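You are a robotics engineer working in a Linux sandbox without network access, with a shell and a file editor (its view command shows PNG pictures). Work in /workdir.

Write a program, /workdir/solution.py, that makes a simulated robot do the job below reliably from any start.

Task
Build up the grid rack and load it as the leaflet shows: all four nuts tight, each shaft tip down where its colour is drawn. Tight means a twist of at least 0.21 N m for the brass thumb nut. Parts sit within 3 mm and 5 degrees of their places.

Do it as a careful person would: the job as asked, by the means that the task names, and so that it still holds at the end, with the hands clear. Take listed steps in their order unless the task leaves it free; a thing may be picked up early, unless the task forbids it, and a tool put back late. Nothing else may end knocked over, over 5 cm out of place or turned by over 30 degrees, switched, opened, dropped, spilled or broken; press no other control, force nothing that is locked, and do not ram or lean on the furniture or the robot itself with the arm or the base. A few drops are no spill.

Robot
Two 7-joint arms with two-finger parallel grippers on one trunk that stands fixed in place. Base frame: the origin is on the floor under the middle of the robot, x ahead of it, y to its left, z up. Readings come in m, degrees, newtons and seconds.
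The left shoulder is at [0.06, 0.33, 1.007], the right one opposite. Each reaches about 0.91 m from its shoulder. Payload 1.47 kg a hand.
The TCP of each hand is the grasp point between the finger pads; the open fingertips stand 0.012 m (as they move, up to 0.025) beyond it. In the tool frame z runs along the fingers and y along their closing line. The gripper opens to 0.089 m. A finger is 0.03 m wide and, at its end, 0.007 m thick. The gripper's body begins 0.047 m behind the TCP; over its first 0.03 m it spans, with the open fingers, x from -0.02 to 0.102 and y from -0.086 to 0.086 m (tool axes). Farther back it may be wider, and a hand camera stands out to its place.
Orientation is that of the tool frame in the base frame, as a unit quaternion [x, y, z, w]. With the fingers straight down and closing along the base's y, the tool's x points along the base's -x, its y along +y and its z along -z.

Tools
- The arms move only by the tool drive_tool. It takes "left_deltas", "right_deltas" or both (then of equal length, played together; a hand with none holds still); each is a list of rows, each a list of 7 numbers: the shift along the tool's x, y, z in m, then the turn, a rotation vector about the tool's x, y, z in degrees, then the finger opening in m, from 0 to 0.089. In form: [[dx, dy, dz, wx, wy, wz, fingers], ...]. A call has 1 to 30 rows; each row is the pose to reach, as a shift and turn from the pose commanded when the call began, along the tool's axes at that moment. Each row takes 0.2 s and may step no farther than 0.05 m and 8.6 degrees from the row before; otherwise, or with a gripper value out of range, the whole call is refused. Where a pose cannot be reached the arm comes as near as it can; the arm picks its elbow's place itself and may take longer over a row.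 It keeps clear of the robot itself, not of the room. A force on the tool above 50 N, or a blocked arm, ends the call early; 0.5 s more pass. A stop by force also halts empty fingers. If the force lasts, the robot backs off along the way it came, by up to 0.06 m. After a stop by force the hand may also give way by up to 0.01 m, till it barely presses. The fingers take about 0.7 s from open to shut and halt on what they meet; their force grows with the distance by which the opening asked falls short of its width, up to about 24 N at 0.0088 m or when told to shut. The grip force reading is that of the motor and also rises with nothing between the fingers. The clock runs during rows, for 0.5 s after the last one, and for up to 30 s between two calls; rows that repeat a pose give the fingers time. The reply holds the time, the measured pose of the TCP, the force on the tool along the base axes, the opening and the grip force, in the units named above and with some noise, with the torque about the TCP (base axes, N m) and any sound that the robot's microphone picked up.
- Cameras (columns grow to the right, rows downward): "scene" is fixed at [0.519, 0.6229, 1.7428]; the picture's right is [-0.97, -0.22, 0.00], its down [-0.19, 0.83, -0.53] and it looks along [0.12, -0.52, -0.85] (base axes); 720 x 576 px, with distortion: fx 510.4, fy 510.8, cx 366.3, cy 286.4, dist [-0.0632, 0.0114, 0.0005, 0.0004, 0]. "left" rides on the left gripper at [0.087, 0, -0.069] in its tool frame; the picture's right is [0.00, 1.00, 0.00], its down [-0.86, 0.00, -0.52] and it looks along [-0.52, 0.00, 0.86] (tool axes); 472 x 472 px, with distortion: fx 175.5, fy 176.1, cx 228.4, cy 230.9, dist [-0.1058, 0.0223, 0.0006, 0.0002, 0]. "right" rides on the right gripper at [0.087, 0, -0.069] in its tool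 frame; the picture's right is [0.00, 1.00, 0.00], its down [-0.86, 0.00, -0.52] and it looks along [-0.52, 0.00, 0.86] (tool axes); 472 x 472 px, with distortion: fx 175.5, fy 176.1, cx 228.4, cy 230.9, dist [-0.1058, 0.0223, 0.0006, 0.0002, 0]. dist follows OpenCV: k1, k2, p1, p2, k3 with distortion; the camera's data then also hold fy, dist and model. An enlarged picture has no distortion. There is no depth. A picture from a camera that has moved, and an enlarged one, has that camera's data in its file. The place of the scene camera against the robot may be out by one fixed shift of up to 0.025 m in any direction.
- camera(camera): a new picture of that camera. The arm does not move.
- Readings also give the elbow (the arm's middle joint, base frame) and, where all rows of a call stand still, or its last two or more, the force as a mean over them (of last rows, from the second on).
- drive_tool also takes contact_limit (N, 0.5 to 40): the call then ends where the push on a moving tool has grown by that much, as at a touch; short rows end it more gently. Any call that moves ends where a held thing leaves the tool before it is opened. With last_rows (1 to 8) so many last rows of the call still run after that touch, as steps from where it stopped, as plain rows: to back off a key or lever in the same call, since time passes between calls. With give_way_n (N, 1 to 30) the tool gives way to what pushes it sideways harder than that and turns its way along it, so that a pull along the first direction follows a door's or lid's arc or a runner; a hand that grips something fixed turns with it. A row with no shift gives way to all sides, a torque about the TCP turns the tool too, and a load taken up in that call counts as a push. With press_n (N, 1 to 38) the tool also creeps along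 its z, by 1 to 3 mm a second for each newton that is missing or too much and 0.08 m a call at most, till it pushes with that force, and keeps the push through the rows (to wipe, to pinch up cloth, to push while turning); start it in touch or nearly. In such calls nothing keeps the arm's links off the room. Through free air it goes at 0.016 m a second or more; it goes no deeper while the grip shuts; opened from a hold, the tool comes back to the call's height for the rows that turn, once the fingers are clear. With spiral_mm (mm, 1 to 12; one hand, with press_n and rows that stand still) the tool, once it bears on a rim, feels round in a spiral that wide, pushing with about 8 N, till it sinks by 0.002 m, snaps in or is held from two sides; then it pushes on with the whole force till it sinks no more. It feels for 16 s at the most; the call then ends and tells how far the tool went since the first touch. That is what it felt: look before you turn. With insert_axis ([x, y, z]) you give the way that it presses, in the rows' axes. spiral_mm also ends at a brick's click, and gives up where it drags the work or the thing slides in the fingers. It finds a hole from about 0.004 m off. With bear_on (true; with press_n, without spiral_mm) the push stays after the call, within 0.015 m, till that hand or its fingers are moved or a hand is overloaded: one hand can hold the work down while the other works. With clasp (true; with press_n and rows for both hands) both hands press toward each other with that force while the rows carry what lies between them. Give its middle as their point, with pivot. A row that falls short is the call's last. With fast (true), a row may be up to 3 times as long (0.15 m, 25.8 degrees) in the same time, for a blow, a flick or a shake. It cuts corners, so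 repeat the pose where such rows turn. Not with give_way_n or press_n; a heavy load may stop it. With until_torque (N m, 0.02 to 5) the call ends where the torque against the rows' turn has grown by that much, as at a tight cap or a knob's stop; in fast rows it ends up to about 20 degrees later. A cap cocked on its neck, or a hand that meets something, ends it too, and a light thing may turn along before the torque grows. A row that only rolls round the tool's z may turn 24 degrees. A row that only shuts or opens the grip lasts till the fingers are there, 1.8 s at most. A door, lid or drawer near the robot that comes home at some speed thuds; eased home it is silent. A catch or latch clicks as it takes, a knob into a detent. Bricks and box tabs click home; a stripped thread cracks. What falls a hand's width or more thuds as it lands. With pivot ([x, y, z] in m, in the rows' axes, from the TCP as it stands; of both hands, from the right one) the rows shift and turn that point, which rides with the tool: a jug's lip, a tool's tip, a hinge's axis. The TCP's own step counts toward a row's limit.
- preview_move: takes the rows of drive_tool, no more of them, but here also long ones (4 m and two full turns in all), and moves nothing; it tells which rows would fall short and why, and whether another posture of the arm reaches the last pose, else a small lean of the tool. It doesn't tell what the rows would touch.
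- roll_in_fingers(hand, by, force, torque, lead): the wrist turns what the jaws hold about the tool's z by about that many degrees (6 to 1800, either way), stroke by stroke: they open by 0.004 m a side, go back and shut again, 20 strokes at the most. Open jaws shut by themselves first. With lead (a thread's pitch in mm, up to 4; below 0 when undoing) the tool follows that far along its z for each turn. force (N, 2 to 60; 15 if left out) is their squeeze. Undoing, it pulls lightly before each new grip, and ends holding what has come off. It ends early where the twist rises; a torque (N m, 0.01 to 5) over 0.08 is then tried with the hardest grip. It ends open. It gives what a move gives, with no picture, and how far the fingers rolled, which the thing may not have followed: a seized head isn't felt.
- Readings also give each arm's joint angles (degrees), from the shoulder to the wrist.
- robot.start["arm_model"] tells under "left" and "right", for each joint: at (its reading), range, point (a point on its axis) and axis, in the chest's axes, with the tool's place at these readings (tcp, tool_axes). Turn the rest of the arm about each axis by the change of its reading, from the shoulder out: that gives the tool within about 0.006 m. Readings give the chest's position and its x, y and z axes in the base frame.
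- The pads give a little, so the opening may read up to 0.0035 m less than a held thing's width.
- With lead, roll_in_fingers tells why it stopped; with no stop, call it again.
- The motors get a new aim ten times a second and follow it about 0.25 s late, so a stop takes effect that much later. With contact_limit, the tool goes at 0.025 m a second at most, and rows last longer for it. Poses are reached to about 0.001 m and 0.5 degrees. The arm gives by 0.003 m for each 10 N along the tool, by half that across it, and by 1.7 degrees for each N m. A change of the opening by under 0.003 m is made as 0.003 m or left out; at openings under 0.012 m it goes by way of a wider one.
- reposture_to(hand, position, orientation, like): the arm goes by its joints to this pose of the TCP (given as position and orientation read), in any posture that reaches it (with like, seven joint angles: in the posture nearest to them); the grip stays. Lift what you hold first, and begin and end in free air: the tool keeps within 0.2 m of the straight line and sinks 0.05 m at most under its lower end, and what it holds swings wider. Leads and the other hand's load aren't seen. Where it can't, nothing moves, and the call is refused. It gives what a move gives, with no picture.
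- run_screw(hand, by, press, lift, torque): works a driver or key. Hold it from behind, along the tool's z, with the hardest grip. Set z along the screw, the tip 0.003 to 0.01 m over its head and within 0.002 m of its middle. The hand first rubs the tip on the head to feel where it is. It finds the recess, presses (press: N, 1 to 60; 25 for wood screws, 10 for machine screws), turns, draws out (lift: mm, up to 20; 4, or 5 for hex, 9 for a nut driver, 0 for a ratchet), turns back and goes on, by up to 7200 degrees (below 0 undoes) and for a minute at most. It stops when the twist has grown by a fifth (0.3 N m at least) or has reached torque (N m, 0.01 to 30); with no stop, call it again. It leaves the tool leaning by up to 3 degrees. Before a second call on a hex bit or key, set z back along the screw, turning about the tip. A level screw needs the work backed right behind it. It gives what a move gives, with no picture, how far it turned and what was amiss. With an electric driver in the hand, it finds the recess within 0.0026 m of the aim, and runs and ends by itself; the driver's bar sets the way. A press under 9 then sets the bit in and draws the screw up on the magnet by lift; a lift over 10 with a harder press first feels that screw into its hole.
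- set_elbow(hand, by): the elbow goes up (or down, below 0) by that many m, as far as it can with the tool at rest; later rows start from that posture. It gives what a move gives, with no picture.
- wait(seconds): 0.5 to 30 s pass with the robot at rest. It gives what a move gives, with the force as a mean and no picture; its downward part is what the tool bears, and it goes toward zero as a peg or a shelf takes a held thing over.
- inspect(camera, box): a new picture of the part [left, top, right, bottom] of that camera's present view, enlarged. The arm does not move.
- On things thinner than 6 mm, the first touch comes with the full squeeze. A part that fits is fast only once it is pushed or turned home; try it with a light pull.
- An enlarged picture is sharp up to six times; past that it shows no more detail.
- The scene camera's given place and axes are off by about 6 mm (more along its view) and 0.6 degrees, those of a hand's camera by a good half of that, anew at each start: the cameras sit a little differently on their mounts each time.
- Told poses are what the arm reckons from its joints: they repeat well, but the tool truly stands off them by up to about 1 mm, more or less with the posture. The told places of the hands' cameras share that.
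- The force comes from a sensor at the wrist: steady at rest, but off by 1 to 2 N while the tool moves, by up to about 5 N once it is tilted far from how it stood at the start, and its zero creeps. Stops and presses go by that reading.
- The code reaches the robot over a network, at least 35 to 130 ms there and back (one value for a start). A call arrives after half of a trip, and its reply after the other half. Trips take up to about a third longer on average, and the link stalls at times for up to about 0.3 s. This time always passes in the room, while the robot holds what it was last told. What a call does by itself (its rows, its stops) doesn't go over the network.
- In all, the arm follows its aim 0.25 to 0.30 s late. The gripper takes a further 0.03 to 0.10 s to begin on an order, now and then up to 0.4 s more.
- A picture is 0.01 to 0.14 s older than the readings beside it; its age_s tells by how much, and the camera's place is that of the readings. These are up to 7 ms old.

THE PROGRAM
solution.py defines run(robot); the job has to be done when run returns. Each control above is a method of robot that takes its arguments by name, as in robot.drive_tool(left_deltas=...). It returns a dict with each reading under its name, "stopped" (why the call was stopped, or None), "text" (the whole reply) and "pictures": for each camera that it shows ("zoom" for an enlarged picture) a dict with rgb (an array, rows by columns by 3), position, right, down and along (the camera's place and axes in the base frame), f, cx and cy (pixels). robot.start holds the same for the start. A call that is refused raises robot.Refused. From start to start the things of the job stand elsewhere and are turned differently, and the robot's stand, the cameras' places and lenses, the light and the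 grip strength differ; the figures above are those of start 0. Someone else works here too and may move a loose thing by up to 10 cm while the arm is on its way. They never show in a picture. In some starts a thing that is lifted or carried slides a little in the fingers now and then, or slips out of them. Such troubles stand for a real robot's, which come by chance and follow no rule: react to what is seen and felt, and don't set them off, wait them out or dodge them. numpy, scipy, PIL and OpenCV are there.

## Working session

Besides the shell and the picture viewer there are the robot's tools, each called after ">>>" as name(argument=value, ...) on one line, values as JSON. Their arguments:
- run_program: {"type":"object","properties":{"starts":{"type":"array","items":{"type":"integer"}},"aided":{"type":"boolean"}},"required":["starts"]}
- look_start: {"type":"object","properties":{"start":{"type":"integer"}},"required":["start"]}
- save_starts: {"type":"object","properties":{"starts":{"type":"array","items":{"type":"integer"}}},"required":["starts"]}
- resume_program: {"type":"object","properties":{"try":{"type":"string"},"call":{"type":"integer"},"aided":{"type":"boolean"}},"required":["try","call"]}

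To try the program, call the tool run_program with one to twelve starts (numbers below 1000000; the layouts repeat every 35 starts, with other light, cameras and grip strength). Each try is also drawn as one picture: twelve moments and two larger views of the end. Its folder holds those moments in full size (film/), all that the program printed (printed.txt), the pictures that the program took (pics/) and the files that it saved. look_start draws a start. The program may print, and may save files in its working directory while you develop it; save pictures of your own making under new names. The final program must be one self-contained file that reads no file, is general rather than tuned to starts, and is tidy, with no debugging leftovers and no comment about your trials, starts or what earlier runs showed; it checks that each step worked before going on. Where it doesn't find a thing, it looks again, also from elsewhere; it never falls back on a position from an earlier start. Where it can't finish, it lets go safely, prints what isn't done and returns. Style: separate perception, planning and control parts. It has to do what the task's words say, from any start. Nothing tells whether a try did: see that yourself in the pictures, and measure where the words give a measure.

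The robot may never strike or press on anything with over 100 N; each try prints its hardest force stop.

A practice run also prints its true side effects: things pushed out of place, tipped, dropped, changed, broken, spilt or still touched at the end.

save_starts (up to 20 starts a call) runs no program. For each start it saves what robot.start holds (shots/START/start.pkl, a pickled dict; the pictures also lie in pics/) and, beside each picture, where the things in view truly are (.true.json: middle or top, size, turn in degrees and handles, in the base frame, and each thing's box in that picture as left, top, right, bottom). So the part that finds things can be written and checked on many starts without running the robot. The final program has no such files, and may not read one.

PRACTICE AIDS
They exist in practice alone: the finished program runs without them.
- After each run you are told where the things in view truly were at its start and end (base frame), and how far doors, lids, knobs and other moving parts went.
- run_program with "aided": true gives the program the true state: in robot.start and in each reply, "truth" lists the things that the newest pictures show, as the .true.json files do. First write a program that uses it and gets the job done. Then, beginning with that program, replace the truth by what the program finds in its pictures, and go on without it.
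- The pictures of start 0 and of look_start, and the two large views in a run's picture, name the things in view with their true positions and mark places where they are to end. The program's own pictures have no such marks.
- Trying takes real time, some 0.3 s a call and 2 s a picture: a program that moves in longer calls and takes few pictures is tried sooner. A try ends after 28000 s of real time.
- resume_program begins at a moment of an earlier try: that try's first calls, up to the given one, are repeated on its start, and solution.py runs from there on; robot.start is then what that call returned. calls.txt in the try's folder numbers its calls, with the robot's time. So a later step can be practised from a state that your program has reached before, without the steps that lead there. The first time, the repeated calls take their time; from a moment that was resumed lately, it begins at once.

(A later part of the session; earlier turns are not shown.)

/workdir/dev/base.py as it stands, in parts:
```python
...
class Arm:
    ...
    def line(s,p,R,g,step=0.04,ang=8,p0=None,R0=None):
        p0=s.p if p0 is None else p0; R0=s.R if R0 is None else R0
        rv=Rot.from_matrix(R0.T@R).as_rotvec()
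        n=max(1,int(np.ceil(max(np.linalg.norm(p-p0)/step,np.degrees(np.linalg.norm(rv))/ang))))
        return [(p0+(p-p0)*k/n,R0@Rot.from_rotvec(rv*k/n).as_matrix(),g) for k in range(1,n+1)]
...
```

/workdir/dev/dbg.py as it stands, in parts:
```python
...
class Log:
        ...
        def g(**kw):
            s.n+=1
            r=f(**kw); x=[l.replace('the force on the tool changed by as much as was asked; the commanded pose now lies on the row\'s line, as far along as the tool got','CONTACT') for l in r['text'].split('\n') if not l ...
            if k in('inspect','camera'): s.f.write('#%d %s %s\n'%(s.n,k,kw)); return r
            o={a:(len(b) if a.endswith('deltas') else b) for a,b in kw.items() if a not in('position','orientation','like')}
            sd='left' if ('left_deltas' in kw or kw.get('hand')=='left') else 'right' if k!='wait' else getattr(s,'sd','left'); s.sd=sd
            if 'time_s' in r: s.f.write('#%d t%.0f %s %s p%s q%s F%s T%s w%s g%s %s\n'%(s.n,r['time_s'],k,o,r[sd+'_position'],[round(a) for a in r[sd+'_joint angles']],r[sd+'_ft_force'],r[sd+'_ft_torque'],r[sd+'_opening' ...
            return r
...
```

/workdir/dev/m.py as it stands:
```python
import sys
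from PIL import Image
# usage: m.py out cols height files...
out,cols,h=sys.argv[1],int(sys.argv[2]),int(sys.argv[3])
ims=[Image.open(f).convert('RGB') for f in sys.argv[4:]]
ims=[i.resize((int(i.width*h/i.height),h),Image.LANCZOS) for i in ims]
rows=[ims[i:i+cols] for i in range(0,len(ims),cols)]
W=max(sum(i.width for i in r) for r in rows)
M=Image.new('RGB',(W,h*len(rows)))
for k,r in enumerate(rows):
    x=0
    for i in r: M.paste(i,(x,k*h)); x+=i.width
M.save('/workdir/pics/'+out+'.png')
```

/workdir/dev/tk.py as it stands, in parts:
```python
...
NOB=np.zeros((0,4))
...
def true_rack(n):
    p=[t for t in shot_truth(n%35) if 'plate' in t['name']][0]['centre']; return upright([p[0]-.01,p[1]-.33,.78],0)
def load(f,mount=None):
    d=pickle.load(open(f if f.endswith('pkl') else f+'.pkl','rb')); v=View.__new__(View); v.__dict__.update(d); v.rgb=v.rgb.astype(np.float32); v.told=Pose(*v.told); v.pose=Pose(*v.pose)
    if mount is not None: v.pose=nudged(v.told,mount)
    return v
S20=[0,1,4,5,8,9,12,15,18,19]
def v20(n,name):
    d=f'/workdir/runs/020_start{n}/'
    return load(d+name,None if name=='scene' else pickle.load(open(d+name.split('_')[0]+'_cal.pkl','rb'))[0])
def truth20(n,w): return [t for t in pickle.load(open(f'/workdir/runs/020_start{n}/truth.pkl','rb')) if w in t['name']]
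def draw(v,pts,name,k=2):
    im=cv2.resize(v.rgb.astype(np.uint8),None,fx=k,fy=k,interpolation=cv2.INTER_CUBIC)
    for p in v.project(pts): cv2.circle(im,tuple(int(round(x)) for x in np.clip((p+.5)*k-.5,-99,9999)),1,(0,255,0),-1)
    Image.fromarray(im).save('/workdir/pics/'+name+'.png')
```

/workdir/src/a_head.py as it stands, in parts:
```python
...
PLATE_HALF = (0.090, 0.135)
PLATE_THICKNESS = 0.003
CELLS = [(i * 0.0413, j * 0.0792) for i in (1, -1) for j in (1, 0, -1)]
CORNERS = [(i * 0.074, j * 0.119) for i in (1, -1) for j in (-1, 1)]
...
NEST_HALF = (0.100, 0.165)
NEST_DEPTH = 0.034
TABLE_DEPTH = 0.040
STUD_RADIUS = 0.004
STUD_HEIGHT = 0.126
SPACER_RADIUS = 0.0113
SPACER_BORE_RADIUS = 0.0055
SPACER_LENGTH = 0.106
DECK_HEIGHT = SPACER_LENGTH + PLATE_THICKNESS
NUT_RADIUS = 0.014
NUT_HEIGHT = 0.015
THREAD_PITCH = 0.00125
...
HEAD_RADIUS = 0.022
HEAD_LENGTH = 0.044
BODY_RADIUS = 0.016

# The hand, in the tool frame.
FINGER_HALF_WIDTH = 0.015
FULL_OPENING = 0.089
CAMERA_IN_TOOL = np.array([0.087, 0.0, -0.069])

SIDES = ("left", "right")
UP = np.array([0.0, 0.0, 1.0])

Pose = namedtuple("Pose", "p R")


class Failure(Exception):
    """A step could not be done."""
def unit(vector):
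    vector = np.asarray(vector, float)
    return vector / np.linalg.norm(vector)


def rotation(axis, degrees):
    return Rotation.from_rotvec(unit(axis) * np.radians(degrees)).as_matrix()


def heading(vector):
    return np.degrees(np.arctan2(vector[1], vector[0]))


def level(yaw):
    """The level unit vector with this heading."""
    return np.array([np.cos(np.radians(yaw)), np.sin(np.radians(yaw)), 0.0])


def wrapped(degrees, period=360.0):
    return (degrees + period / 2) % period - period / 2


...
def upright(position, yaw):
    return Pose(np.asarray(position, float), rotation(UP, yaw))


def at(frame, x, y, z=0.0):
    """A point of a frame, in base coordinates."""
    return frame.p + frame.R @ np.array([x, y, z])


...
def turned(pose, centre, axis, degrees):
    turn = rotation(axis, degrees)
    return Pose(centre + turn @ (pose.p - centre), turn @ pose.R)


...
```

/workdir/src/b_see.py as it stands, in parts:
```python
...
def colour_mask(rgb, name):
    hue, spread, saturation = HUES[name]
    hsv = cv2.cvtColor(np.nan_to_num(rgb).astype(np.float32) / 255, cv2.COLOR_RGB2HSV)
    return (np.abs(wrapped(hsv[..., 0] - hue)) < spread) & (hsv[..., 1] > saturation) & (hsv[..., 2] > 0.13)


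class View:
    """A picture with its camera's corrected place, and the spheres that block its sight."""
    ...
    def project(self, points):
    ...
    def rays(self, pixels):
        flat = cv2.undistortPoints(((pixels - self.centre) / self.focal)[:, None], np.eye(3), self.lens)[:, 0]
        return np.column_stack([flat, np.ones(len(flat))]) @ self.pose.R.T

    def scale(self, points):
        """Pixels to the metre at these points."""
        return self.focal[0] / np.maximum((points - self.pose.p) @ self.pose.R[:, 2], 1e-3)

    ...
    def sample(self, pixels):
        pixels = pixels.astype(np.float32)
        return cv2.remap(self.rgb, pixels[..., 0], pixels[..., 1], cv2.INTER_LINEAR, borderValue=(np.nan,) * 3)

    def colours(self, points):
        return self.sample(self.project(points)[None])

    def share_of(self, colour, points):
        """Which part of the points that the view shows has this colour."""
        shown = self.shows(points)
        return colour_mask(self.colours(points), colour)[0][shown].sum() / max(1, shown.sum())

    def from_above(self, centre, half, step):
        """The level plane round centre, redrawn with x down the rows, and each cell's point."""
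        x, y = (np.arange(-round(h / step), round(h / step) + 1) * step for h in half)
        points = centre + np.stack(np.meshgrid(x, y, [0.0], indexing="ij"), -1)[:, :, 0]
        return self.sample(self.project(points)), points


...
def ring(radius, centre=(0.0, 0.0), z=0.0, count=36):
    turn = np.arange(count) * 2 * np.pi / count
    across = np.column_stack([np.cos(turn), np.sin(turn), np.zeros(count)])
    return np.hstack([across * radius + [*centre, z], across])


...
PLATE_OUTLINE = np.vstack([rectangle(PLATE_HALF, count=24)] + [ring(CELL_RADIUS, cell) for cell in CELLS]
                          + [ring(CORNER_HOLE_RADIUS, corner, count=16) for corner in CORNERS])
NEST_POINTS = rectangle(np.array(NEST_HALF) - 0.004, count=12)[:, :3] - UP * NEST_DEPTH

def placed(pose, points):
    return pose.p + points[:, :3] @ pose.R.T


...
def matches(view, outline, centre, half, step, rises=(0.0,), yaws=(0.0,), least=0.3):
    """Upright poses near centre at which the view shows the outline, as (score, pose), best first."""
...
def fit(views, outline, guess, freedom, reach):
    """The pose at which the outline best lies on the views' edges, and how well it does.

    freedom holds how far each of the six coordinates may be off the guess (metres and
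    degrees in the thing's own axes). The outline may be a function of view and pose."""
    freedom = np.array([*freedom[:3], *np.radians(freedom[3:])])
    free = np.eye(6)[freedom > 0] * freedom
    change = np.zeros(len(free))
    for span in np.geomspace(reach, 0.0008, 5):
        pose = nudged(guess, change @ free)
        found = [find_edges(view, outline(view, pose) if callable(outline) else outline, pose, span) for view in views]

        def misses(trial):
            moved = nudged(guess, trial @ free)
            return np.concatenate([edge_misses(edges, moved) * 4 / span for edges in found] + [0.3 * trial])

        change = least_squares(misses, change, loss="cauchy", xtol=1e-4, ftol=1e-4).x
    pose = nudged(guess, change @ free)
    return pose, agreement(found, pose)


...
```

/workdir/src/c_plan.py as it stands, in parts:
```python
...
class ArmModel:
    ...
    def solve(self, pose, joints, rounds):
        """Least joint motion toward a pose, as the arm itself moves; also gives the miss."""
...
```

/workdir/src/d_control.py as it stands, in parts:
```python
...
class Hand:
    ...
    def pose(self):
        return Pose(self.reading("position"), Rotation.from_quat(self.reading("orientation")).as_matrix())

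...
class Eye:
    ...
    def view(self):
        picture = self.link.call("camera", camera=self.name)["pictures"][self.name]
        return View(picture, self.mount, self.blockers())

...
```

View /workdir/pics/a.png

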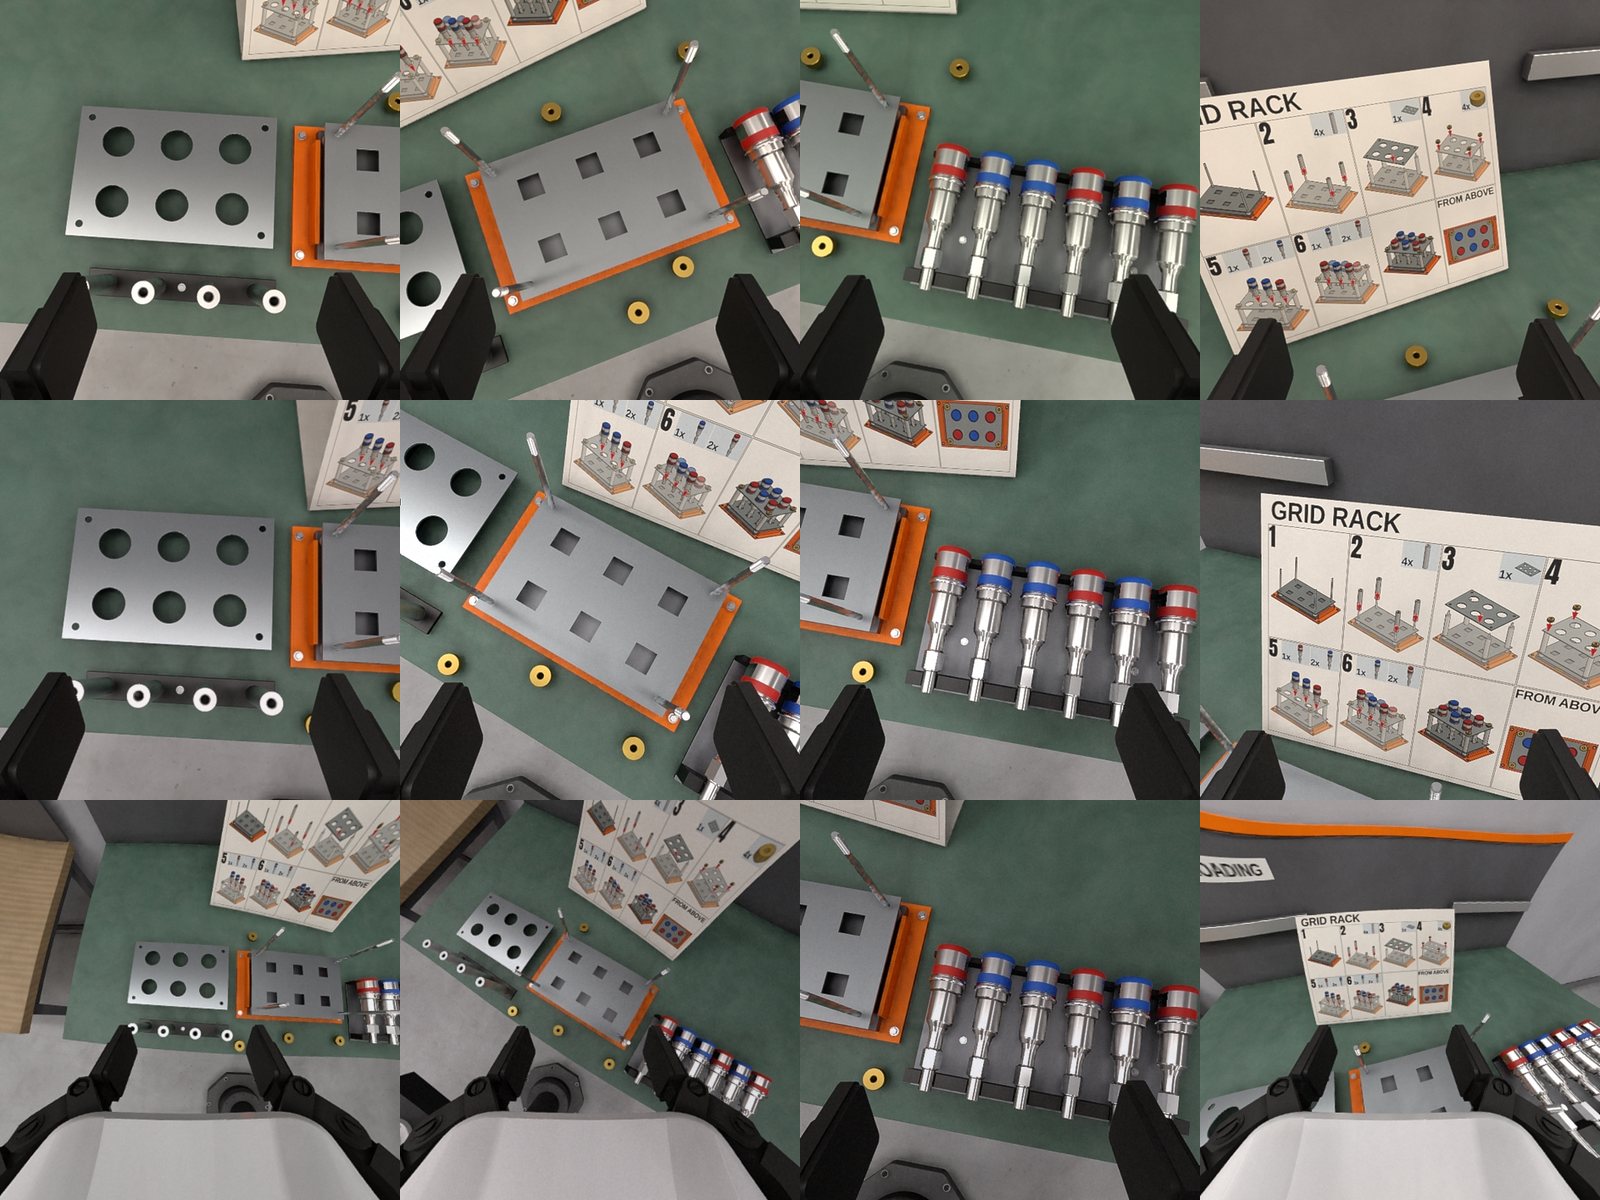

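```bash
cd /workdir/dev; cat > t7.py <<'E'
from tk import *
v=v20(19,'left_leafz'); im=v.rgb[245:320,280:365]
ms=[np.dstack([colour_mask(im,n)*255.]*3) for n in('orange','red','blue')]
Image.fromarray(np.hstack([im]+ms).astype(np.uint8)).resize((1020,225),0).save('../pics/a.png')
hsv=cv2.cvtColor(im/255,cv2.COLOR_RGB2HSV); print(hsv[40,8:20].round(2).tolist()); print(hsv[48,22:32].round(2).tolist())
E
python3 t7.py
```

```text
[[23.270000457763672, 0.20999999344348907, 0.8899999856948853], [19.059999465942383, 0.49000000953674316, 0.6700000166893005], [18.56999969482422, 0.75, 0.6499999761581421], [18.780000686645508, 0.7900000214576721, 0.7300000190734863], [18.780000686645508, 0.7900000214576721, 0.7300000190734863], [18.600000381469727, 0.8100000023841858, 0.6299999952316284], [18.31999969482422, 0.6600000262260437, 0.5600000023841858], [18.110000610351562, 0.44999998807907104, 0.4699999988079071], [25.0, 0.17000000178813934, 0.550000011920929], [36.91999816894531, 0.10000000149011612, 0.5099999904632568], [43.63999938964844, 0.09000000357627869, 0.5], [45.0, 0.09000000357627869, 0.5]]
[[36.91999816894531, 0.10000000149011612, 0.5099999904632568], [21.0, 0.14000000059604645, 0.550000011920929], [9.470000267028809, 0.3100000023841858, 0.47999998927116394], [5.449999809265137, 0.5899999737739563, 0.4399999976158142], [3.259999990463257, 0.6499999761581421, 0.5600000023841858], [2.240000009536743, 0.6800000071525574, 0.6200000047683716], [2.180000066757202, 0.699999988079071, 0.6200000047683716], [2.9700000286102295, 0.6600000262260437, 0.6000000238418579], [3.799999952316284, 0.6399999856948853, 0.47999998927116394], [7.5, 0.5199999809265137, 0.36000001430511475]]
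```

View /workdir/pics/a.png

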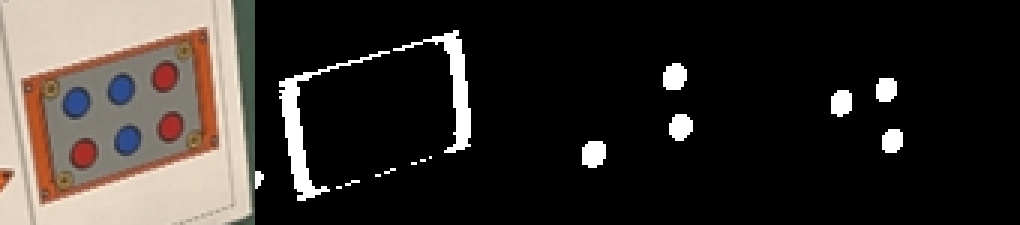

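```bash
cd /workdir/src; cat >> b_see.py <<'E'
def blobs(mask, least):
    """The pixels, as columns and rows, of each patch of a mask."""
    count, labels, stats, _ = cv2.connectedComponentsWithStats(mask.astype(np.uint8))
    return [np.argwhere(labels == k)[:, ::-1].astype(float) for k in range(1, count) if stats[k, 4] >= least]


def find_map(view):
    """The leaflet's view from above: the colours of its discs and their pixels, in the order of CELLS."""
    discs = [(colour, patch.mean(0), len(patch))
             for colour in SHAFT_COLOURS for patch in blobs(colour_mask(view.rgb, colour), 5)]
    cells = np.array(CELLS)
    ends = np.array([(x, y * 0.15) for x in (-0.05, 0, 0.05) for y in (-1, 1)])
    gaps = (cells[:, None] + cells[None]).reshape(-1, 2) / 2
    gaps = gaps[np.linalg.norm(gaps[:, None] - cells, axis=2).min(1) > 0.03]
    for _, middle, area in discs:
        group = sorted((disc for disc in discs if 0.5 < disc[2] / area < 2), key=lambda disc: np.linalg.norm(disc[1] - middle))[:6]
        if len(group) < 6:
            continue
        sights = view.rays(np.array([disc[1] for disc in group]))
        leftward = unit(np.cross(UP, sights.mean(0)))
        flat = (sights / np.linalg.norm(sights, axis=1, keepdims=True)) @ np.array([np.cross(unit(sights.mean(0)), leftward), leftward]).T
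        flat -= flat.mean(0)
        lengthwise = np.linalg.svd(flat)[2][0]
        lengthwise *= np.sign(lengthwise[1])
        order = np.argsort(-flat @ [lengthwise[1], -lengthwise[0]]).reshape(2, 3)
        order = np.take_along_axis(order, np.argsort(-(flat @ lengthwise)[order], axis=1), 1).ravel()
        pixels = np.array([group[k][1] for k in order])
        warp = cv2.findHomography(cells, pixels)[0]
        if warp is None:
            continue
        at_cells, at_ends, at_gaps = (cv2.perspectiveTransform(spots[None], warp) for spots in (cells, ends, gaps))
        if (np.abs(at_cells - pixels).max() < 0.2 * np.sqrt(area) + 0.3
                and colour_mask(view.sample(at_ends), "orange").mean() > 0.6
                and not any(colour_mask(view.sample(at_gaps), colour).any() for colour in SHAFT_COLOURS)):
            return [group[k][0] for k in order], pixels
    return None


E
sed -i 's/^SIDES = ("left", "right")/SIDES = ("left", "right")\nSHAFT_COLOURS = ("red", "blue")/' a_head.py
cd ../dev; cat > t6.py <<'E'
from tk import *
for n in S20:
    obs=[]
    for name in [f'{s}_{k}' for s in SIDES for k in('w0','w1','leaf','leafz','c1','c5','s0','s1')]:
        v=v20(n,name); I=find_map(v)
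        if I: obs.append((v,v.rays(I[1]),''.join(c[0] for c in I[0]),name))
    X=[]
    for k in range(6):
        M=np.zeros((3,3)); b=np.zeros(3)
        for v,r,_,_ in obs:
            d=unit(r[k]); Q=np.eye(3)-np.outer(d,d); M+=Q; b+=Q@v.pose.p
        X.append(np.linalg.solve(M,b))
    X=np.array(X); up=X[:3].mean(0)-X[3:].mean(0); lf=(X[0]+X[3]-X[2]-X[5])/4
    print(n,len(obs),set(o[2] for o in obs),X.mean(0),'up',np.linalg.norm(up).round(4),'slant',np.degrees(np.arcsin(unit(up)[2])).round(1),'left',np.linalg.norm(lf).round(4),round(heading(lf)-90,1),[o[3] for o in obs if '_w' in o[3] or o[3].endswith('leaf')])
    if n in(0,12):
        v=v20(n,'left_leaf'); e1=unit(up); e2=unit(lf); g=np.mgrid[.35:-.1:-.001,.5:-.1:-.001]; P=X.mean(0)+g[0][...,None]*e1+g[1][...,None]*e2
        Image.fromarray(np.nan_to_num(v.sample(v.project(P))).astype(np.uint8)).save(f'../pics/lf{n}.png')
E
python3 t6.py && python3 m.py b 2 450 ../pics/lf0.png ../pics/lf12.png
```

```text
Traceback (most recent call last):
  File "/workdir/dev/t6.py", line 12, in <module>
    X.append(np.linalg.solve(M,b))
             ~~~~~~~~~~~~~~~^^^^^
numpy.linalg.LinAlgError: Singular matrix
```

```bash
cd /workdir/dev; cat > t7.py <<'E'
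from tk import *
for n in S20:
    print(n,[name for name in [f'{s}_{k}' for s in SIDES for k in('w0','w1','leaf','leafz','c1','c5','s0','s1')] if find_map(v20(n,name))])
E
python3 t7.py; python3 m.py b 4 300 ../runs/020_start0/{left_leaf,right_leaf,left_leafz,right_leafz}.png
```

```text
0 ['right_leaf']
1 ['left_w0', 'left_w1', 'left_leaf', 'right_w0', 'right_w1', 'right_s1']
4 ['left_w0', 'left_w1', 'left_leaf', 'left_leafz', 'left_s0', 'right_w0', 'right_w1', 'right_s1']
5 ['left_w0', 'left_leafz', 'right_leafz']
8 ['left_w0', 'left_leaf', 'left_leafz', 'right_w0', 'right_w1', 'right_leaf', 'right_leafz']
9 ['left_w0', 'left_leafz', 'right_w0', 'right_w1', 'right_s1']
12 ['left_w0', 'left_w1', 'left_leaf', 'left_leafz', 'left_c5', 'right_w0', 'right_w1', 'right_leaf', 'right_leafz', 'right_s0']
15 ['left_leafz', 'right_w0', 'right_w1']
18 ['left_leafz', 'right_w0', 'right_w1', 'right_leaf', 'right_leafz']
19 ['left_w0', 'left_w1', 'left_leafz', 'right_w0', 'right_w1', 'right_leaf', 'right_leafz']
```

View /workdir/pics/b.png

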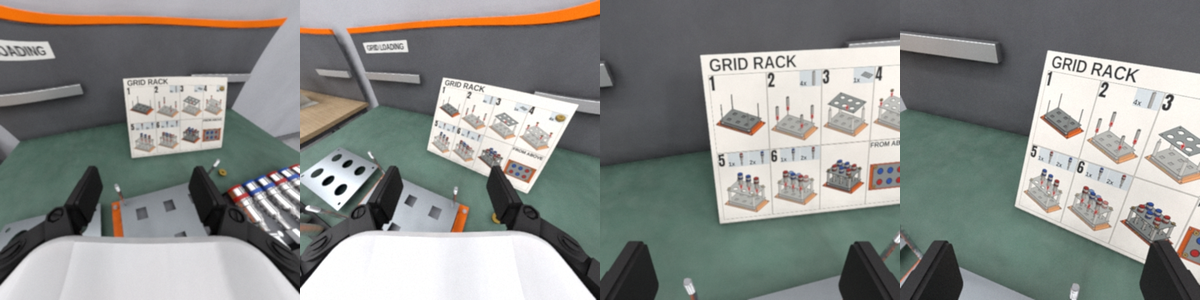

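```bash
cd /workdir/dev; sed -i 's/for n in S20:/for n in S20[1:]:/; s/if n in(0,12)/if n in(4,12)/; s/,\[o\[3\] for o in obs.*$/)/' t6.py; python3 t6.py && python3 m.py b 2 450 ../pics/lf4.png ../pics/lf12.png
```

```text
1 6 {'bbrrbr'} [ 0.9786 -0.2748  0.7998] up 0.023 slant 61.1 left 0.0219 -9.9
4 8 {'bbrrbr'} [ 0.8995 -0.1233  0.8001] up 0.0228 slant 60.0 left 0.0218 -1.4
5 3 {'bbrrbr'} [ 1.0272 -0.1213  0.7977] up 0.0231 slant 60.7 left 0.0222 21.8
8 7 {'bbrrbr'} [ 0.9804 -0.2038  0.8027] up 0.023 slant 60.5 left 0.0218 7.1
9 5 {'bbrrbr'} [ 0.9692 -0.1355  0.7998] up 0.0228 slant 60.2 left 0.022 6.3
12 10 {'bbrrbr'} [ 0.9627 -0.0294  0.7979] up 0.0231 slant 59.9 left 0.0221 -7.0
15 3 {'bbrrbr'} [ 0.9641 -0.0949  0.8005] up 0.0231 slant 60.5 left 0.0219 12.9
18 5 {'bbrrbr'} [ 1.0133 -0.2     0.7995] up 0.0228 slant 60.0 left 0.0221 18.6
19 7 {'bbrrbr'} [ 1.0014 -0.0302  0.7983] up 0.0227 slant 59.3 left 0.0218 7.3
```

View /workdir/pics/b.png

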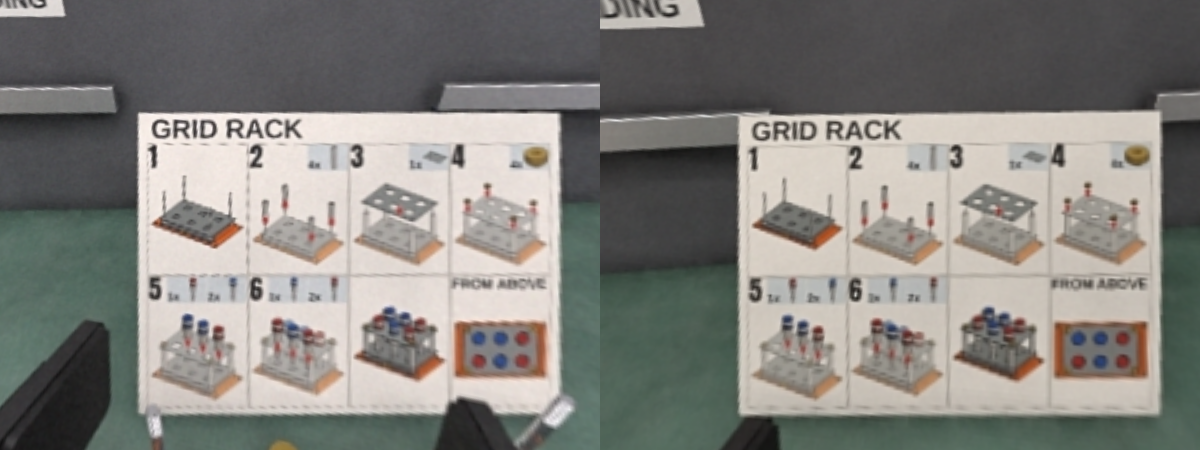

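```bash
cd /workdir/dev; ls ../runs/006_start0/*.png ../runs/007_start2/*.png ../runs/008_start2/*.png | tr '\n' ' '; python3 m.py b 4 330 ../runs/009_start2/{n0,n1,n2,s0}.png ../runs/004_start0/{sh_head,sh_side}.png ../runs/019_start2/{g0,o0}.png
```

```text
../runs/006_start0/a.png ../runs/006_start0/b0.png ../runs/006_start0/b1.png ../runs/006_start0/film.png ../runs/007_start2/film.png ../runs/007_start2/pl.png ../runs/008_start2/film.png ../runs/008_start2/n0.png ../runs/008_start2/n1.png ../runs/008_start2/n2.png 
```

View /workdir/pics/b.png

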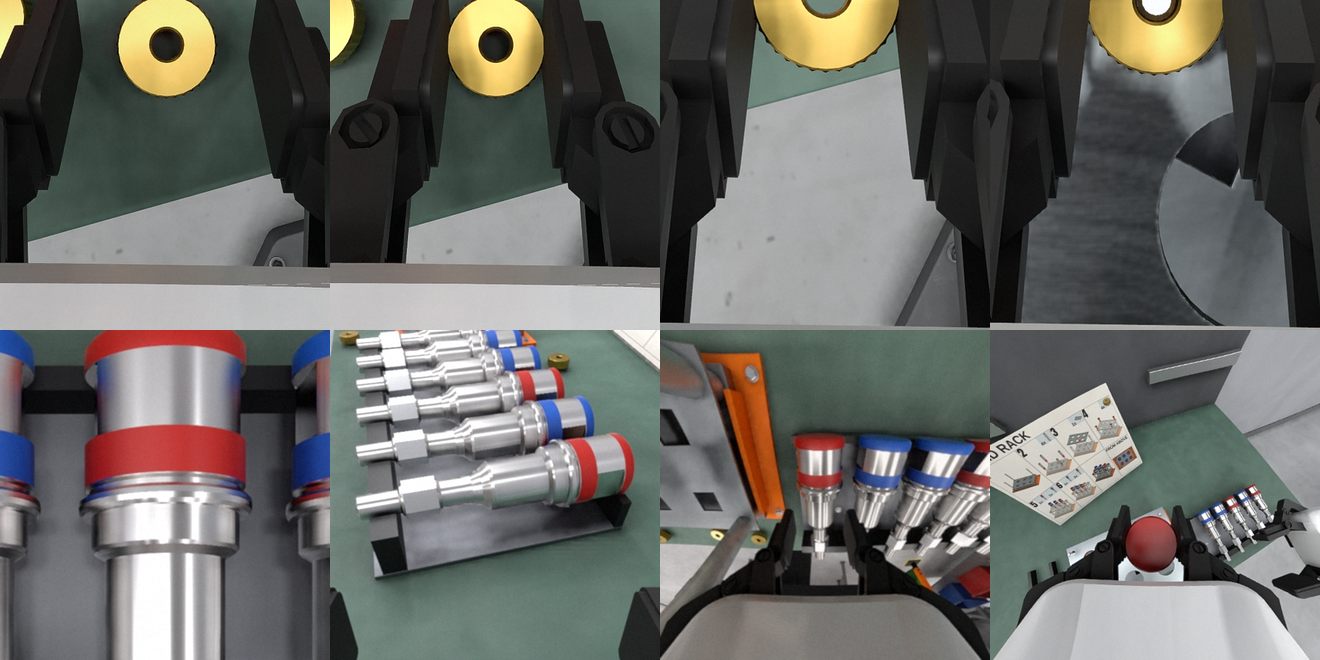

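```bash
cd /workdir/dev; cat > t7.py <<'E'
from tk import *
v=View(pickle.load(open('../runs/004_start0/sh_top.pkl','rb')),np.zeros(6),NOB); print(v.pose.p)
im,P=v.from_above(np.array([.66,-.256,.78]),(.1,.035),.0002); im=np.nan_to_num(im).astype(np.uint8).transpose(1,0,2)[:,::-1].copy()
for k in range(0,200,10): cv2.line(im,(k*5,0),(k*5,25 if k%50==10 else 10),(0,255,0),1)
for k in range(0,70,10): cv2.line(im,(0,k*5+25),(10,k*5+25),(0,255,0),1)
Image.fromarray(im).save('../pics/c.png')
E
python3 t7.py; python3 m.py b 4 350 ../pics/c.png ../runs/006_start0/{b0,b1}.png
```

```text
[ 0.6596 -0.2836  1.0348]
```

View /workdir/pics/b.png

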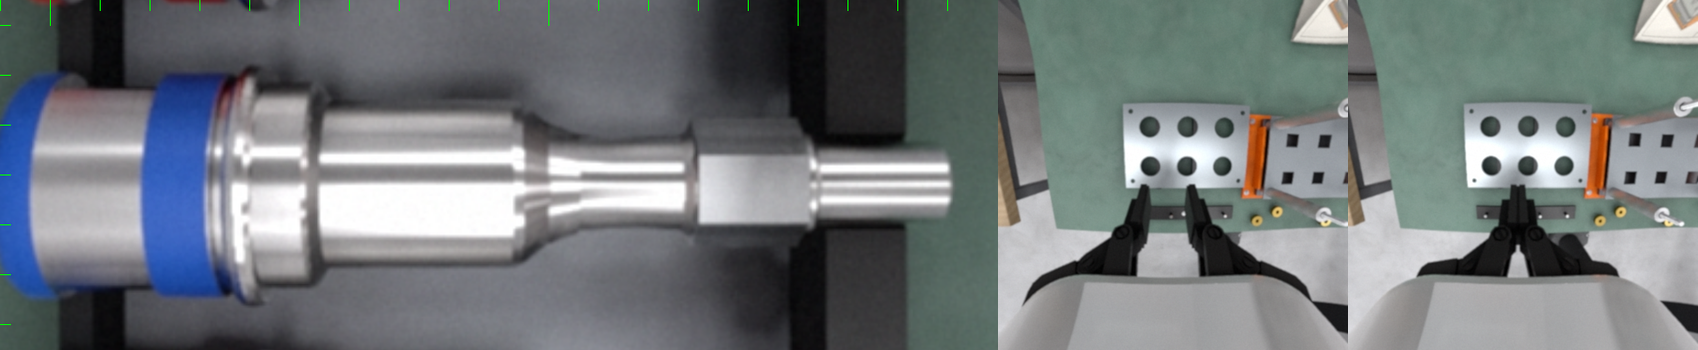

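```bash
cd /workdir/src; python3 - <<'E'
s=open('a_head.py').read()
s=s.replace('''BODY_RADIUS = 0.016
''','''BODY_RADIUS = 0.016
# A shaft's frame has its origin in the middle of the cap and z pointing out of it.
# Its round stretches, as depths under the cap and a radius:
SHAFT_CAP = (0.0, 0.004, 0.0222)
SHAFT_WAIST = (0.007, 0.022, 0.0196)
SHAFT_BAND = (0.0245, 0.0365, 0.0222)
SHAFT_STEEL = [(0.046, 0.052, 0.020), (0.058, 0.093, 0.0158), (0.112, 0.127, 0.0085), (0.157, 0.178, 0.007)]
# The leaflet's board leans back; its view from above is drawn to scale.
LEAFLET_SLANT = 60.0
LEAFLET_HALF = (0.152, 0.212)
LEAFLET_MIDDLE_FROM_MAP = (0.087, 0.151)
MAP_HEIGHT = 0.060
MAP_SCALE = 0.277
''').replace('NUT_HEIGHT = 0.015','NUT_BORE_RADIUS = 0.0049\nNUT_HEIGHT = 0.015').replace('SPACER_LENGTH = 0.106','SPACER_LENGTH = 0.106\nSPACER_STAND_HEIGHT = 0.006').replace('NEST_DEPTH = 0.034','NEST_DEPTH = 0.037')
s=s.replace('PLATE_THICKNESS = 0.003','PLATE_THICKNESS = 0.003\nPLATE_STAND_HEIGHT = 0.022').replace('STUD_HEIGHT = 0.126','STUD_TOP_RADIUS = 0.0032\nSTUD_HEIGHT = 0.126')
open('a_head.py','w').write(s)
s=open('b_see.py').read()
s=s.replace('''    def scale(self, points):''','''    def at_height(self, pixels, height):
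        """Where the pixels' lines of sight meet level planes."""
        rays = self.rays(pixels)
        return self.pose.p + rays * ((height - self.pose.p[2]) / np.minimum(rays[:, 2], -1e-3))[:, None]

    def scale(self, points):''')
s=s.replace('''NEST_POINTS =''','''STUD_TOPS = np.vstack([ring(STUD_TOP_RADIUS, corner, STUD_HEIGHT, count=24) for corner in CORNERS])
SPACER_OUTLINE = np.vstack([ring(SPACER_RADIUS - 0.0003), ring(SPACER_BORE_RADIUS)])
NUT_OUTLINE = np.vstack([ring(NUT_RADIUS - 0.0002), ring(NUT_BORE_RADIUS, count=24)])
CAP_OUTLINE = ring(HEAD_RADIUS, count=60)
NEST_POINTS =''')
s+='''def leaflet_frame(view, pixels, table):
    """The middle of the leaflet's board, with x up its slope and y to the left, from the map's discs."""
    rises = np.array(CELLS)[:, 0] * MAP_SCALE * np.sin(np.radians(LEAFLET_SLANT))
    discs = view.at_height(pixels, table + MAP_HEIGHT + rises)
    yaw = heading(np.array(CELLS)[:, 1] @ (discs - discs.mean(0))) - 90
    chart = Pose(discs.mean(0), rotation(UP, yaw) @ rotation([0, 1, 0], -LEAFLET_SLANT))
    return Pose(at(chart, *LEAFLET_MIDDLE_FROM_MAP), chart.R)


def apart(poses, distance):
    """The poses without those that lie near an earlier one."""
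    kept = []
    for pose in poses:
        if all(np.linalg.norm((pose.p - other.p)[:2]) > distance for other in kept):
            kept.append(pose)
    return kept


def find_plate(view, centre, half, heights):
    """The frame of the grid plate's top face."""
    found = matches(view, PLATE_OUTLINE, centre * [1, 1, 0], half, 0.003, heights, np.arange(-90, 90, 3))
    for _, pose in found[:4]:
        pose, quality = fit([view], PLATE_OUTLINE, pose, (0.01, 0.01, 0.01, 2, 2, 5), 0.006)
        if quality > 0.5:
            return pose
    return None


def find_spacers(view, centre, half):
    """The top faces of the spacers that stand near centre, with their tops at its height."""
    tops = []
    for _, pose in matches(view, SPACER_OUTLINE, centre, half, 0.001, least=0.4)[:12]:
        pose, quality = fit([view], SPACER_OUTLINE, pose, (0.005, 0.005, 0.002, 0, 0, 0), 0.002)
        face, bore = (np.median(view.colours(placed(pose, ring(radius)))[0], axis=0) for radius in (0.0083, 0.0035))
        if quality > 0.6 and face.min() > 0.7 * face.max() and face.min() > 1.5 * bore.max():
            tops.append(pose)
    return apart(tops, SPACER_RADIUS)


def fit_nut(view, guess, freedom=(0.01, 0.01, 0.002, 0, 0, 0)):
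    """The top face of the nut near the guess, or None."""
    pose, quality = fit([view], NUT_OUTLINE, guess, freedom, 0.005)
    return pose if quality > 0.5 and view.share_of("brass", placed(pose, ring(0.0095))) > 0.6 else None


def find_nuts(view, floor):
    """The top faces of the nuts that lie flat at the height floor."""
    tops = []
    for patch in blobs(colour_mask(view.rgb, "brass"), 12):
        spots = view.at_height(patch, floor + NUT_HEIGHT)
        if 0.015 < np.ptp(spots, axis=0).max() < 0.09:
            found = matches(view, NUT_OUTLINE, spots.mean(0), np.ptp(spots, axis=0)[:2] / 2, 0.001)
            tops += [fit_nut(view, pose) for _, pose in found[:3]]
    return apart([top for top in tops if top is not None], NUT_RADIUS)


def shaft_side(view, pose):
    """The unit vectors square to a shaft's axis that point to the camera and aside, in its frame."""
    toward = unit((view.pose.p - pose.p) @ pose.R * [1, 1, 0] + [1e-9, 0, 0])
    return toward, np.cross(UP, toward)


def shaft_outline(view, pose):
    """A shaft's flanks and the borders of its coloured parts, as the view sees them."""
    toward, aside = shaft_side(view, pose)
    distance = (view.pose.p - pose.p) @ pose.R @ toward
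    rows = []
    for top, bottom, radius in [SHAFT_WAIST, SHAFT_BAND, *SHAFT_STEEL]:
        near = min(0.9, radius / distance)
        for depth, sign in itertools.product(np.arange(top, bottom, 0.002), (-1, 1)):
            out = sign * aside * np.sqrt(1 - near ** 2) + toward * near
            rows.append([*(out * radius - UP * depth), *out, *UP])
    for depth, turn in itertools.product((SHAFT_CAP[0], *SHAFT_BAND[:2]), np.linspace(-1, 1, 13)):
        out = toward * np.cos(turn) + aside * np.sin(turn)
        rows.append([*(out * SHAFT_BAND[2] - UP * depth), *UP, *np.cross(UP, out)])
    return np.array(rows)


def shaft_likeness(view, pose, colour):
    """How well the colours in the view suit a shaft of this colour at this pose, up to one."""
    toward, aside = shaft_side(view, pose)

    def share(top, bottom, radius):
        points = [(toward * np.cos(turn) + aside * np.sin(turn)) * radius - UP * depth
                  for turn in (-0.9, -0.45, 0, 0.45, 0.9) for depth in np.linspace(top, bottom, 5)[1:-1]]
        return colour_mask(view.colours(placed(pose, np.array(points))), colour).mean()

    return 0.6 * share(*SHAFT_BAND) + 0.4 * share(*SHAFT_CAP) - share(*SHAFT_WAIST) - share(*SHAFT_STEEL[1])


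def lying(point, yaw):
    """A frame whose z axis is level with this heading."""
    return Pose(point, rotation(UP, yaw) @ rotation([0, 1, 0], 90))


def find_shafts(view, height):
    """Colour and frame of the shafts that lie with their axes near this height."""
    found = []
    for colour in SHAFT_COLOURS:
        for patch in blobs(colour_mask(view.rgb, colour), 20):
            spots = view.at_height(patch, height + 0.7 * HEAD_RADIUS)
            if not 0.03 < np.ptp(spots, axis=0).max() < 0.075:
                continue
            band = np.append(spots.mean(0)[:2], height)
            across = heading(np.linalg.svd(spots - spots.mean(0), full_matrices=False)[2][0])
            guesses = [lying(band + level(across + turn) * np.mean(SHAFT_BAND[:2]), across + turn)
                       for side in (-90, 90) for turn in np.arange(-30, 31, 10) + side]
            guess = max(guesses, key=lambda pose: shaft_likeness(view, pose, colour))
            if shaft_likeness(view, guess, colour) > 0.3:
                fits = [fit([view], shaft_outline, turned(guess, band, UP, turn), (0.003, 0.01, 0.01, 10, 1, 0), 0.006)
                        for turn in (-12, -6, 0, 6, 12)]
                pose, quality = max(fits, key=lambda result: result[1])
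                if quality > 0.5 and shaft_likeness(view, pose, colour) > 0.65:
                    found.append((colour, pose))
    return found


'''
open('b_see.py','w').write(s)
E
cd ../dev; cat > t8.py <<'E'
from tk import *
import sys
def cmp(ps,T,off):
    o=[]
    for p in ps:
        d=min((p-off-np.array(t['centre']) for t in T),key=np.linalg.norm); o.append((d*1e3).round().astype(int).tolist())
    return o
for n in S20:
    r=true_rack(n); t0=time.time(); L=v20(n,'left_s1')
    if sys.argv[1]=='a':
        p=find_plate(L,at(r,0,.3),(.15,.15),[.765]); t1=time.time()
        sp=find_spacers(L,at(r,0,.3,.072),(.25,.25)); t2=time.time()
        print(n,'plate',cmp([p.p],truth20(n,'plate'),UP*.002),round(wrapped(heading(p.R[:,0]),180),2),'sp',cmp([s.p for s in sp],truth20(n,'spacer'),UP*.053),round(t1-t0,1),round(t2-t1,1))
    if sys.argv[1]=='b':
        print(n,[cmp([s.p for s in find_nuts(v20(n,k),.74)],truth20(n,'nut'),UP*.0075) for k in('left_s0','right_s0','left_s1','right_s1','left_w0')],round(time.time()-t0,1))
    if sys.argv[1]=='c':
        S=sorted(find_shafts(v20(n,'right_s1'),.78),key=lambda s:-s[1].p[1]); print(n,''.join(s[0][0] for s in S),cmp([s[1].p for s in S],truth20(n,'shaft'),np.array([.09,0,0])),[round(heading(s[1].R[:,2])) for s in S],round(time.time()-t0,1))
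E
for k in a b c; do python3 t8.py $k | sed 's/, /,/g'; done
```

```text
0 [[[-2,3,5],[2,0,4],[1,-2,4],[1,-2,6]],[[0,-1,4],[0,0,2],[1,1,3]],[],[[-2,0,3],[1,-3,6]],[[-2,3,6],[3,1,7],[2,-2,11],[2,-2,10]]] 0.3
1 [[[-4,7,10],[1,3,2],[2,1,0]],[[-6,6,13],[0,1,0],[0,1,1]],[[1,1,0]],[[-6,-3,12],[0,1,1]],[[2,1,-1],[1,2,0],[3,2,1],[1,6,-9]]] 0.3
4 [[[2,0,-5],[0,1,0],[0,1,-2],[-1,1,-2]],[[0,0,2],[1,1,3],[1,2,5]],[],[[0,-3,8],[1,-3,8]],[[1,1,0],[0,-1,-5],[1,1,-2],[0,2,-2]]] 0.3
5 [[[1,2,-2],[1,1,-3],[1,2,-2]],[[-1,0,1],[-1,1,1]],[],[[-1,0,2]],[[1,1,-5],[2,2,-3],[1,4,-6]]] 0.2
8 [[[-2,5,8],[1,-2,-2],[1,-1,0],[1,-1,-2]],[[-1,3,4],[0,2,4],[0,3,4]],[],[[-1,0,4],[1,0,4]],[[2,0,0],[1,-2,-3],[2,-2,-3],[1,1,-3]]] 0.3
9 [[[3,0,2],[2,-1,0],[2,-1,0]],[[2,0,-1],[1,0,-2],[1,-1,-1]],[],[[2,0,-1]],[[2,-4,-9],[3,0,1],[2,0,-1]]] 0.2
12 [[[-1,0,2],[1,0,-1],[0,0,-3],[0,1,-2]],[[-1,-2,5],[2,1,0],[2,0,-1],[2,-1,-1]],[[-5,4,6],[0,0,-2]],[[2,0,0]],[[4,2,-5],[1,0,-1],[1,0,-1],[0,1,-3]]] 0.3
15 [[[1,-1,0],[0,0,0],[4,-6,13]],[[6,-11,20],[0,0,1],[0,0,1],[0,0,0]],[[1,-1,0]],[],[[2,0,1],[1,0,-1],[1,0,-1]]] 0.3
18 [[[0,1,1],[0,-1,-2],[0,0,-2]],[[0,0,1],[-1,1,0]],[[0,-3,-3]],[[-1,0,0]],[[1,-1,-1],[4,0,-7],[-1,-1,-6],[0,0,-3]]] 0.3
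19 [[[-3,-2,3],[-1,-1,-3],[0,-1,-4]],[[-1,-2,1],[-8,3,10],[1,1,0],[0,0,1]],[[-20,17,28]],[[-2,-6,4],[-6,-4,8],[1,-2,3]],[[1,-2,-4],[-1,0,-3],[0,0,-3]]] 0.4
0 br [[13,-8,-51],[-6,24,20]] [6,9] 2.9
1 rb [[2,3,4],[33,24,-96]] [-1,7] 2.7
4  [] [] 2.8
5 rr [[-1,4,-7],[-8,24,21]] [0,9] 2.7
8 r [[1,17,11]] [11] 2.7
9 rrr [[-2,2,6],[15,-13,-45],[-9,27,31]] [5,3,6] 3.0
12 b [[11,-4,-10]] [11] 2.8
15 br [[-7,10,21],[-1,14,5]] [2,9] 2.5
18 rrbr [[-2,3,1],[12,-10,-36],[19,-19,-66],[0,15,6]] [0,4,3,12] 2.6
19 rrbr [[-2,3,-2],[12,-11,-40],[24,-23,-76],[-1,18,14]] [1,2,6,13] 2.7Traceback (most recent call last):
  File "/workdir/dev/t8.py", line 13, in <module>
    print(n,'plate',cmp([p.p],truth20(n,'plate'),UP*.002),round(wrapped(heading(p.R[:,0]),180),2),'sp',cmp([s.p for s in sp],truth20(n,'spacer'),UP*.053),round(t1-t0,1),round(t2-t1,1))
                         ^^^
AttributeError: 'NoneType' object has no attribute 'p'
```

```bash
cd /workdir/src; python3 - <<'E'
s=open('b_see.py').read()
s=s.replace('''least_squares(misses, change, loss="cauchy", xtol=1e-4, ftol=1e-4).x''','''least_squares(misses, change, bounds=(-1, 1), loss="cauchy", xtol=1e-4, ftol=1e-4).x''')
s=s.replace("freedom=(0.01, 0.01, 0.002, 0, 0, 0)","freedom=(0.01, 0.01, 0, 0, 0, 0)").replace("(0.005, 0.005, 0.002, 0, 0, 0), 0.002)","(0.005, 0.005, 0, 0, 0, 0), 0.002)").replace("(0.003, 0.01, 0.01, 10, 1, 0)","(0, 0.01, 0.01, 10, 0, 0)")
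open('b_see.py','w').write(s)
E
cd ../dev; cat > t7.py <<'E'
from tk import *
r=true_rack(0); L=v20(0,'left_s1')
f=matches(L,PLATE_OUTLINE,at(r,0,.3)*[1,1,0],(.15,.15),.003,[.765],np.arange(-90,90,3)); print([(round(s,2),p.p,heading(p.R[:,0])) for s,p in f[:3]])
for s,p in f[:1]:
    p,q=fit([L],PLATE_OUTLINE,p,(.01,.01,.01,2,2,5),.006); print(p.p,q)
E
python3 t7.py; for k in b c; do python3 t8.py $k | sed 's/, /,/g'; done
```

```text
[(np.float32(0.9), array([0.729, 0.41 , 0.765]), np.float64(0.0))]
[0.7294 0.4102 0.7662] 0.4946808510638298
0 [[[1,-1,0],[0,-1,0],[0,-1,0]],[[-1,1,0],[0,0,0],[0,1,0]],[],[[-1,1,0],[0,0,0]],[[1,0,1],[1,-1,0],[1,0,0],[0,-1,0]]] 0.3
1 [[[1,1,0],[1,2,0],[2,1,0]],[[0,0,0],[0,1,0],[0,1,0]],[[1,1,0]],[[1,0,0],[0,1,0]],[[1,2,1],[1,2,0],[2,2,0],[4,2,0]]] 0.2
4 [[[0,1,-1],[0,1,0],[0,1,0],[-1,1,0]],[[0,0,0],[0,1,0],[0,0,0]],[],[[0,0,0],[1,0,0]],[[1,1,0],[1,1,0],[1,2,0],[0,1,0]]] 0.2
5 [[[1,2,0],[2,2,0],[2,2,0]],[[-1,0,0],[-1,1,0]],[],[[-1,1,0]],[[2,3,0],[2,2,0],[2,3,0]]] 0.2
8 [[[1,0,0],[1,-1,0],[1,-1,0],[1,-1,0]],[[0,1,0],[0,1,0],[0,2,0]],[],[[1,1,0],[1,1,0]],[[2,0,1],[2,-1,0],[2,0,0],[2,0,0]]] 0.2
9 [[[3,0,0],[2,-1,0],[2,-1,0]],[[2,-1,0],[2,0,0],[1,0,0]],[],[[2,-1,0]],[[3,0,0],[3,0,0],[3,0,0]]] 0.2
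12 [[[-1,0,0],[1,1,0],[1,0,0],[1,0,0]],[[2,0,0],[2,0,0],[2,0,0],[2,0,0]],[[-1,2,0],[1,1,0]],[[2,0,0]],[[0,0,1],[2,1,0],[1,0,0],[1,0,0]]] 0.2
15 [[[2,0,0],[1,0,0],[0,0,0],[1,-1,0]],[[0,0,0],[0,1,0],[0,0,0],[1,0,0]],[[1,-1,0]],[],[[2,0,0],[2,0,1],[1,0,0],[1,0,0]]] 0.2
18 [[[1,1,0],[1,-1,0],[0,0,0]],[[0,1,0],[0,0,0]],[[1,0,0]],[[-1,0,0]],[[0,0,1],[0,-1,0],[1,-1,0],[1,0,0]]] 0.2
19 [[[-2,-2,0],[-1,0,0],[0,0,0]],[[-1,-2,0],[-2,-1,0],[1,1,0],[0,0,0]],[[-4,1,0]],[[1,-3,0],[-1,-2,0],[1,0,0]],[[-1,-1,0],[-1,1,0],[1,0,0]]] 0.3
0 rbbr [[-3,4,0],[-3,1,0],[-3,2,0],[-4,12,0]] [1,1,1,4] 2.2
1 rb [[-2,3,0],[-3,1,0]] [0,0] 2.2
4 r [[-3,3,0]] [0] 2.2
5 rb [[-4,3,0],[-5,11,0]] [0,2] 2.1
8 rbbr [[-3,3,0],[-3,0,0],[-3,12,0],[-4,10,0]] [0,0,4,1] 2.2
9 rb [[-2,2,0],[-3,8,0]] [1,4] 2.2
12 rrb [[-1,3,0],[-1,-2,0],[-1,-1,0]] [1,-1,0] 2.2
15 rbr [[-3,4,0],[-4,8,0],[-3,12,0]] [5,0,4] 2.1
18 rrr [[-4,2,0],[-4,0,0],[-5,11,0]] [0,0,3] 2.2
19 rr [[-2,2,0],[-5,10,0]] [1,3] 2.1
```

```bash
cd /workdir/dev; cat > t7.py <<'E'
from tk import *
r=true_rack(0); L=v20(0,'left_s1')
draw(L,placed(upright([.7294,.4102,.7662],0),PLATE_OUTLINE),'c',3)
v=v20(0,'right_s1'); 
draw(v,np.vstack([placed(p,shaft_outline(v,p)) for p in [lying(np.array(t['centre'])+[.09,0,0],0) for t in truth20(0,'shaft')]]),'d',3)
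Image.open('../pics/c.png').crop((200,330,1050,900)).save('../pics/c.png'); Image.open('../pics/d.png').crop((350,450,1416,1200)).save('../pics/d.png')
E
python3 t7.py; python3 m.py b 2 570 ../pics/c.png ../pics/d.png
```

```text
(no output)
```

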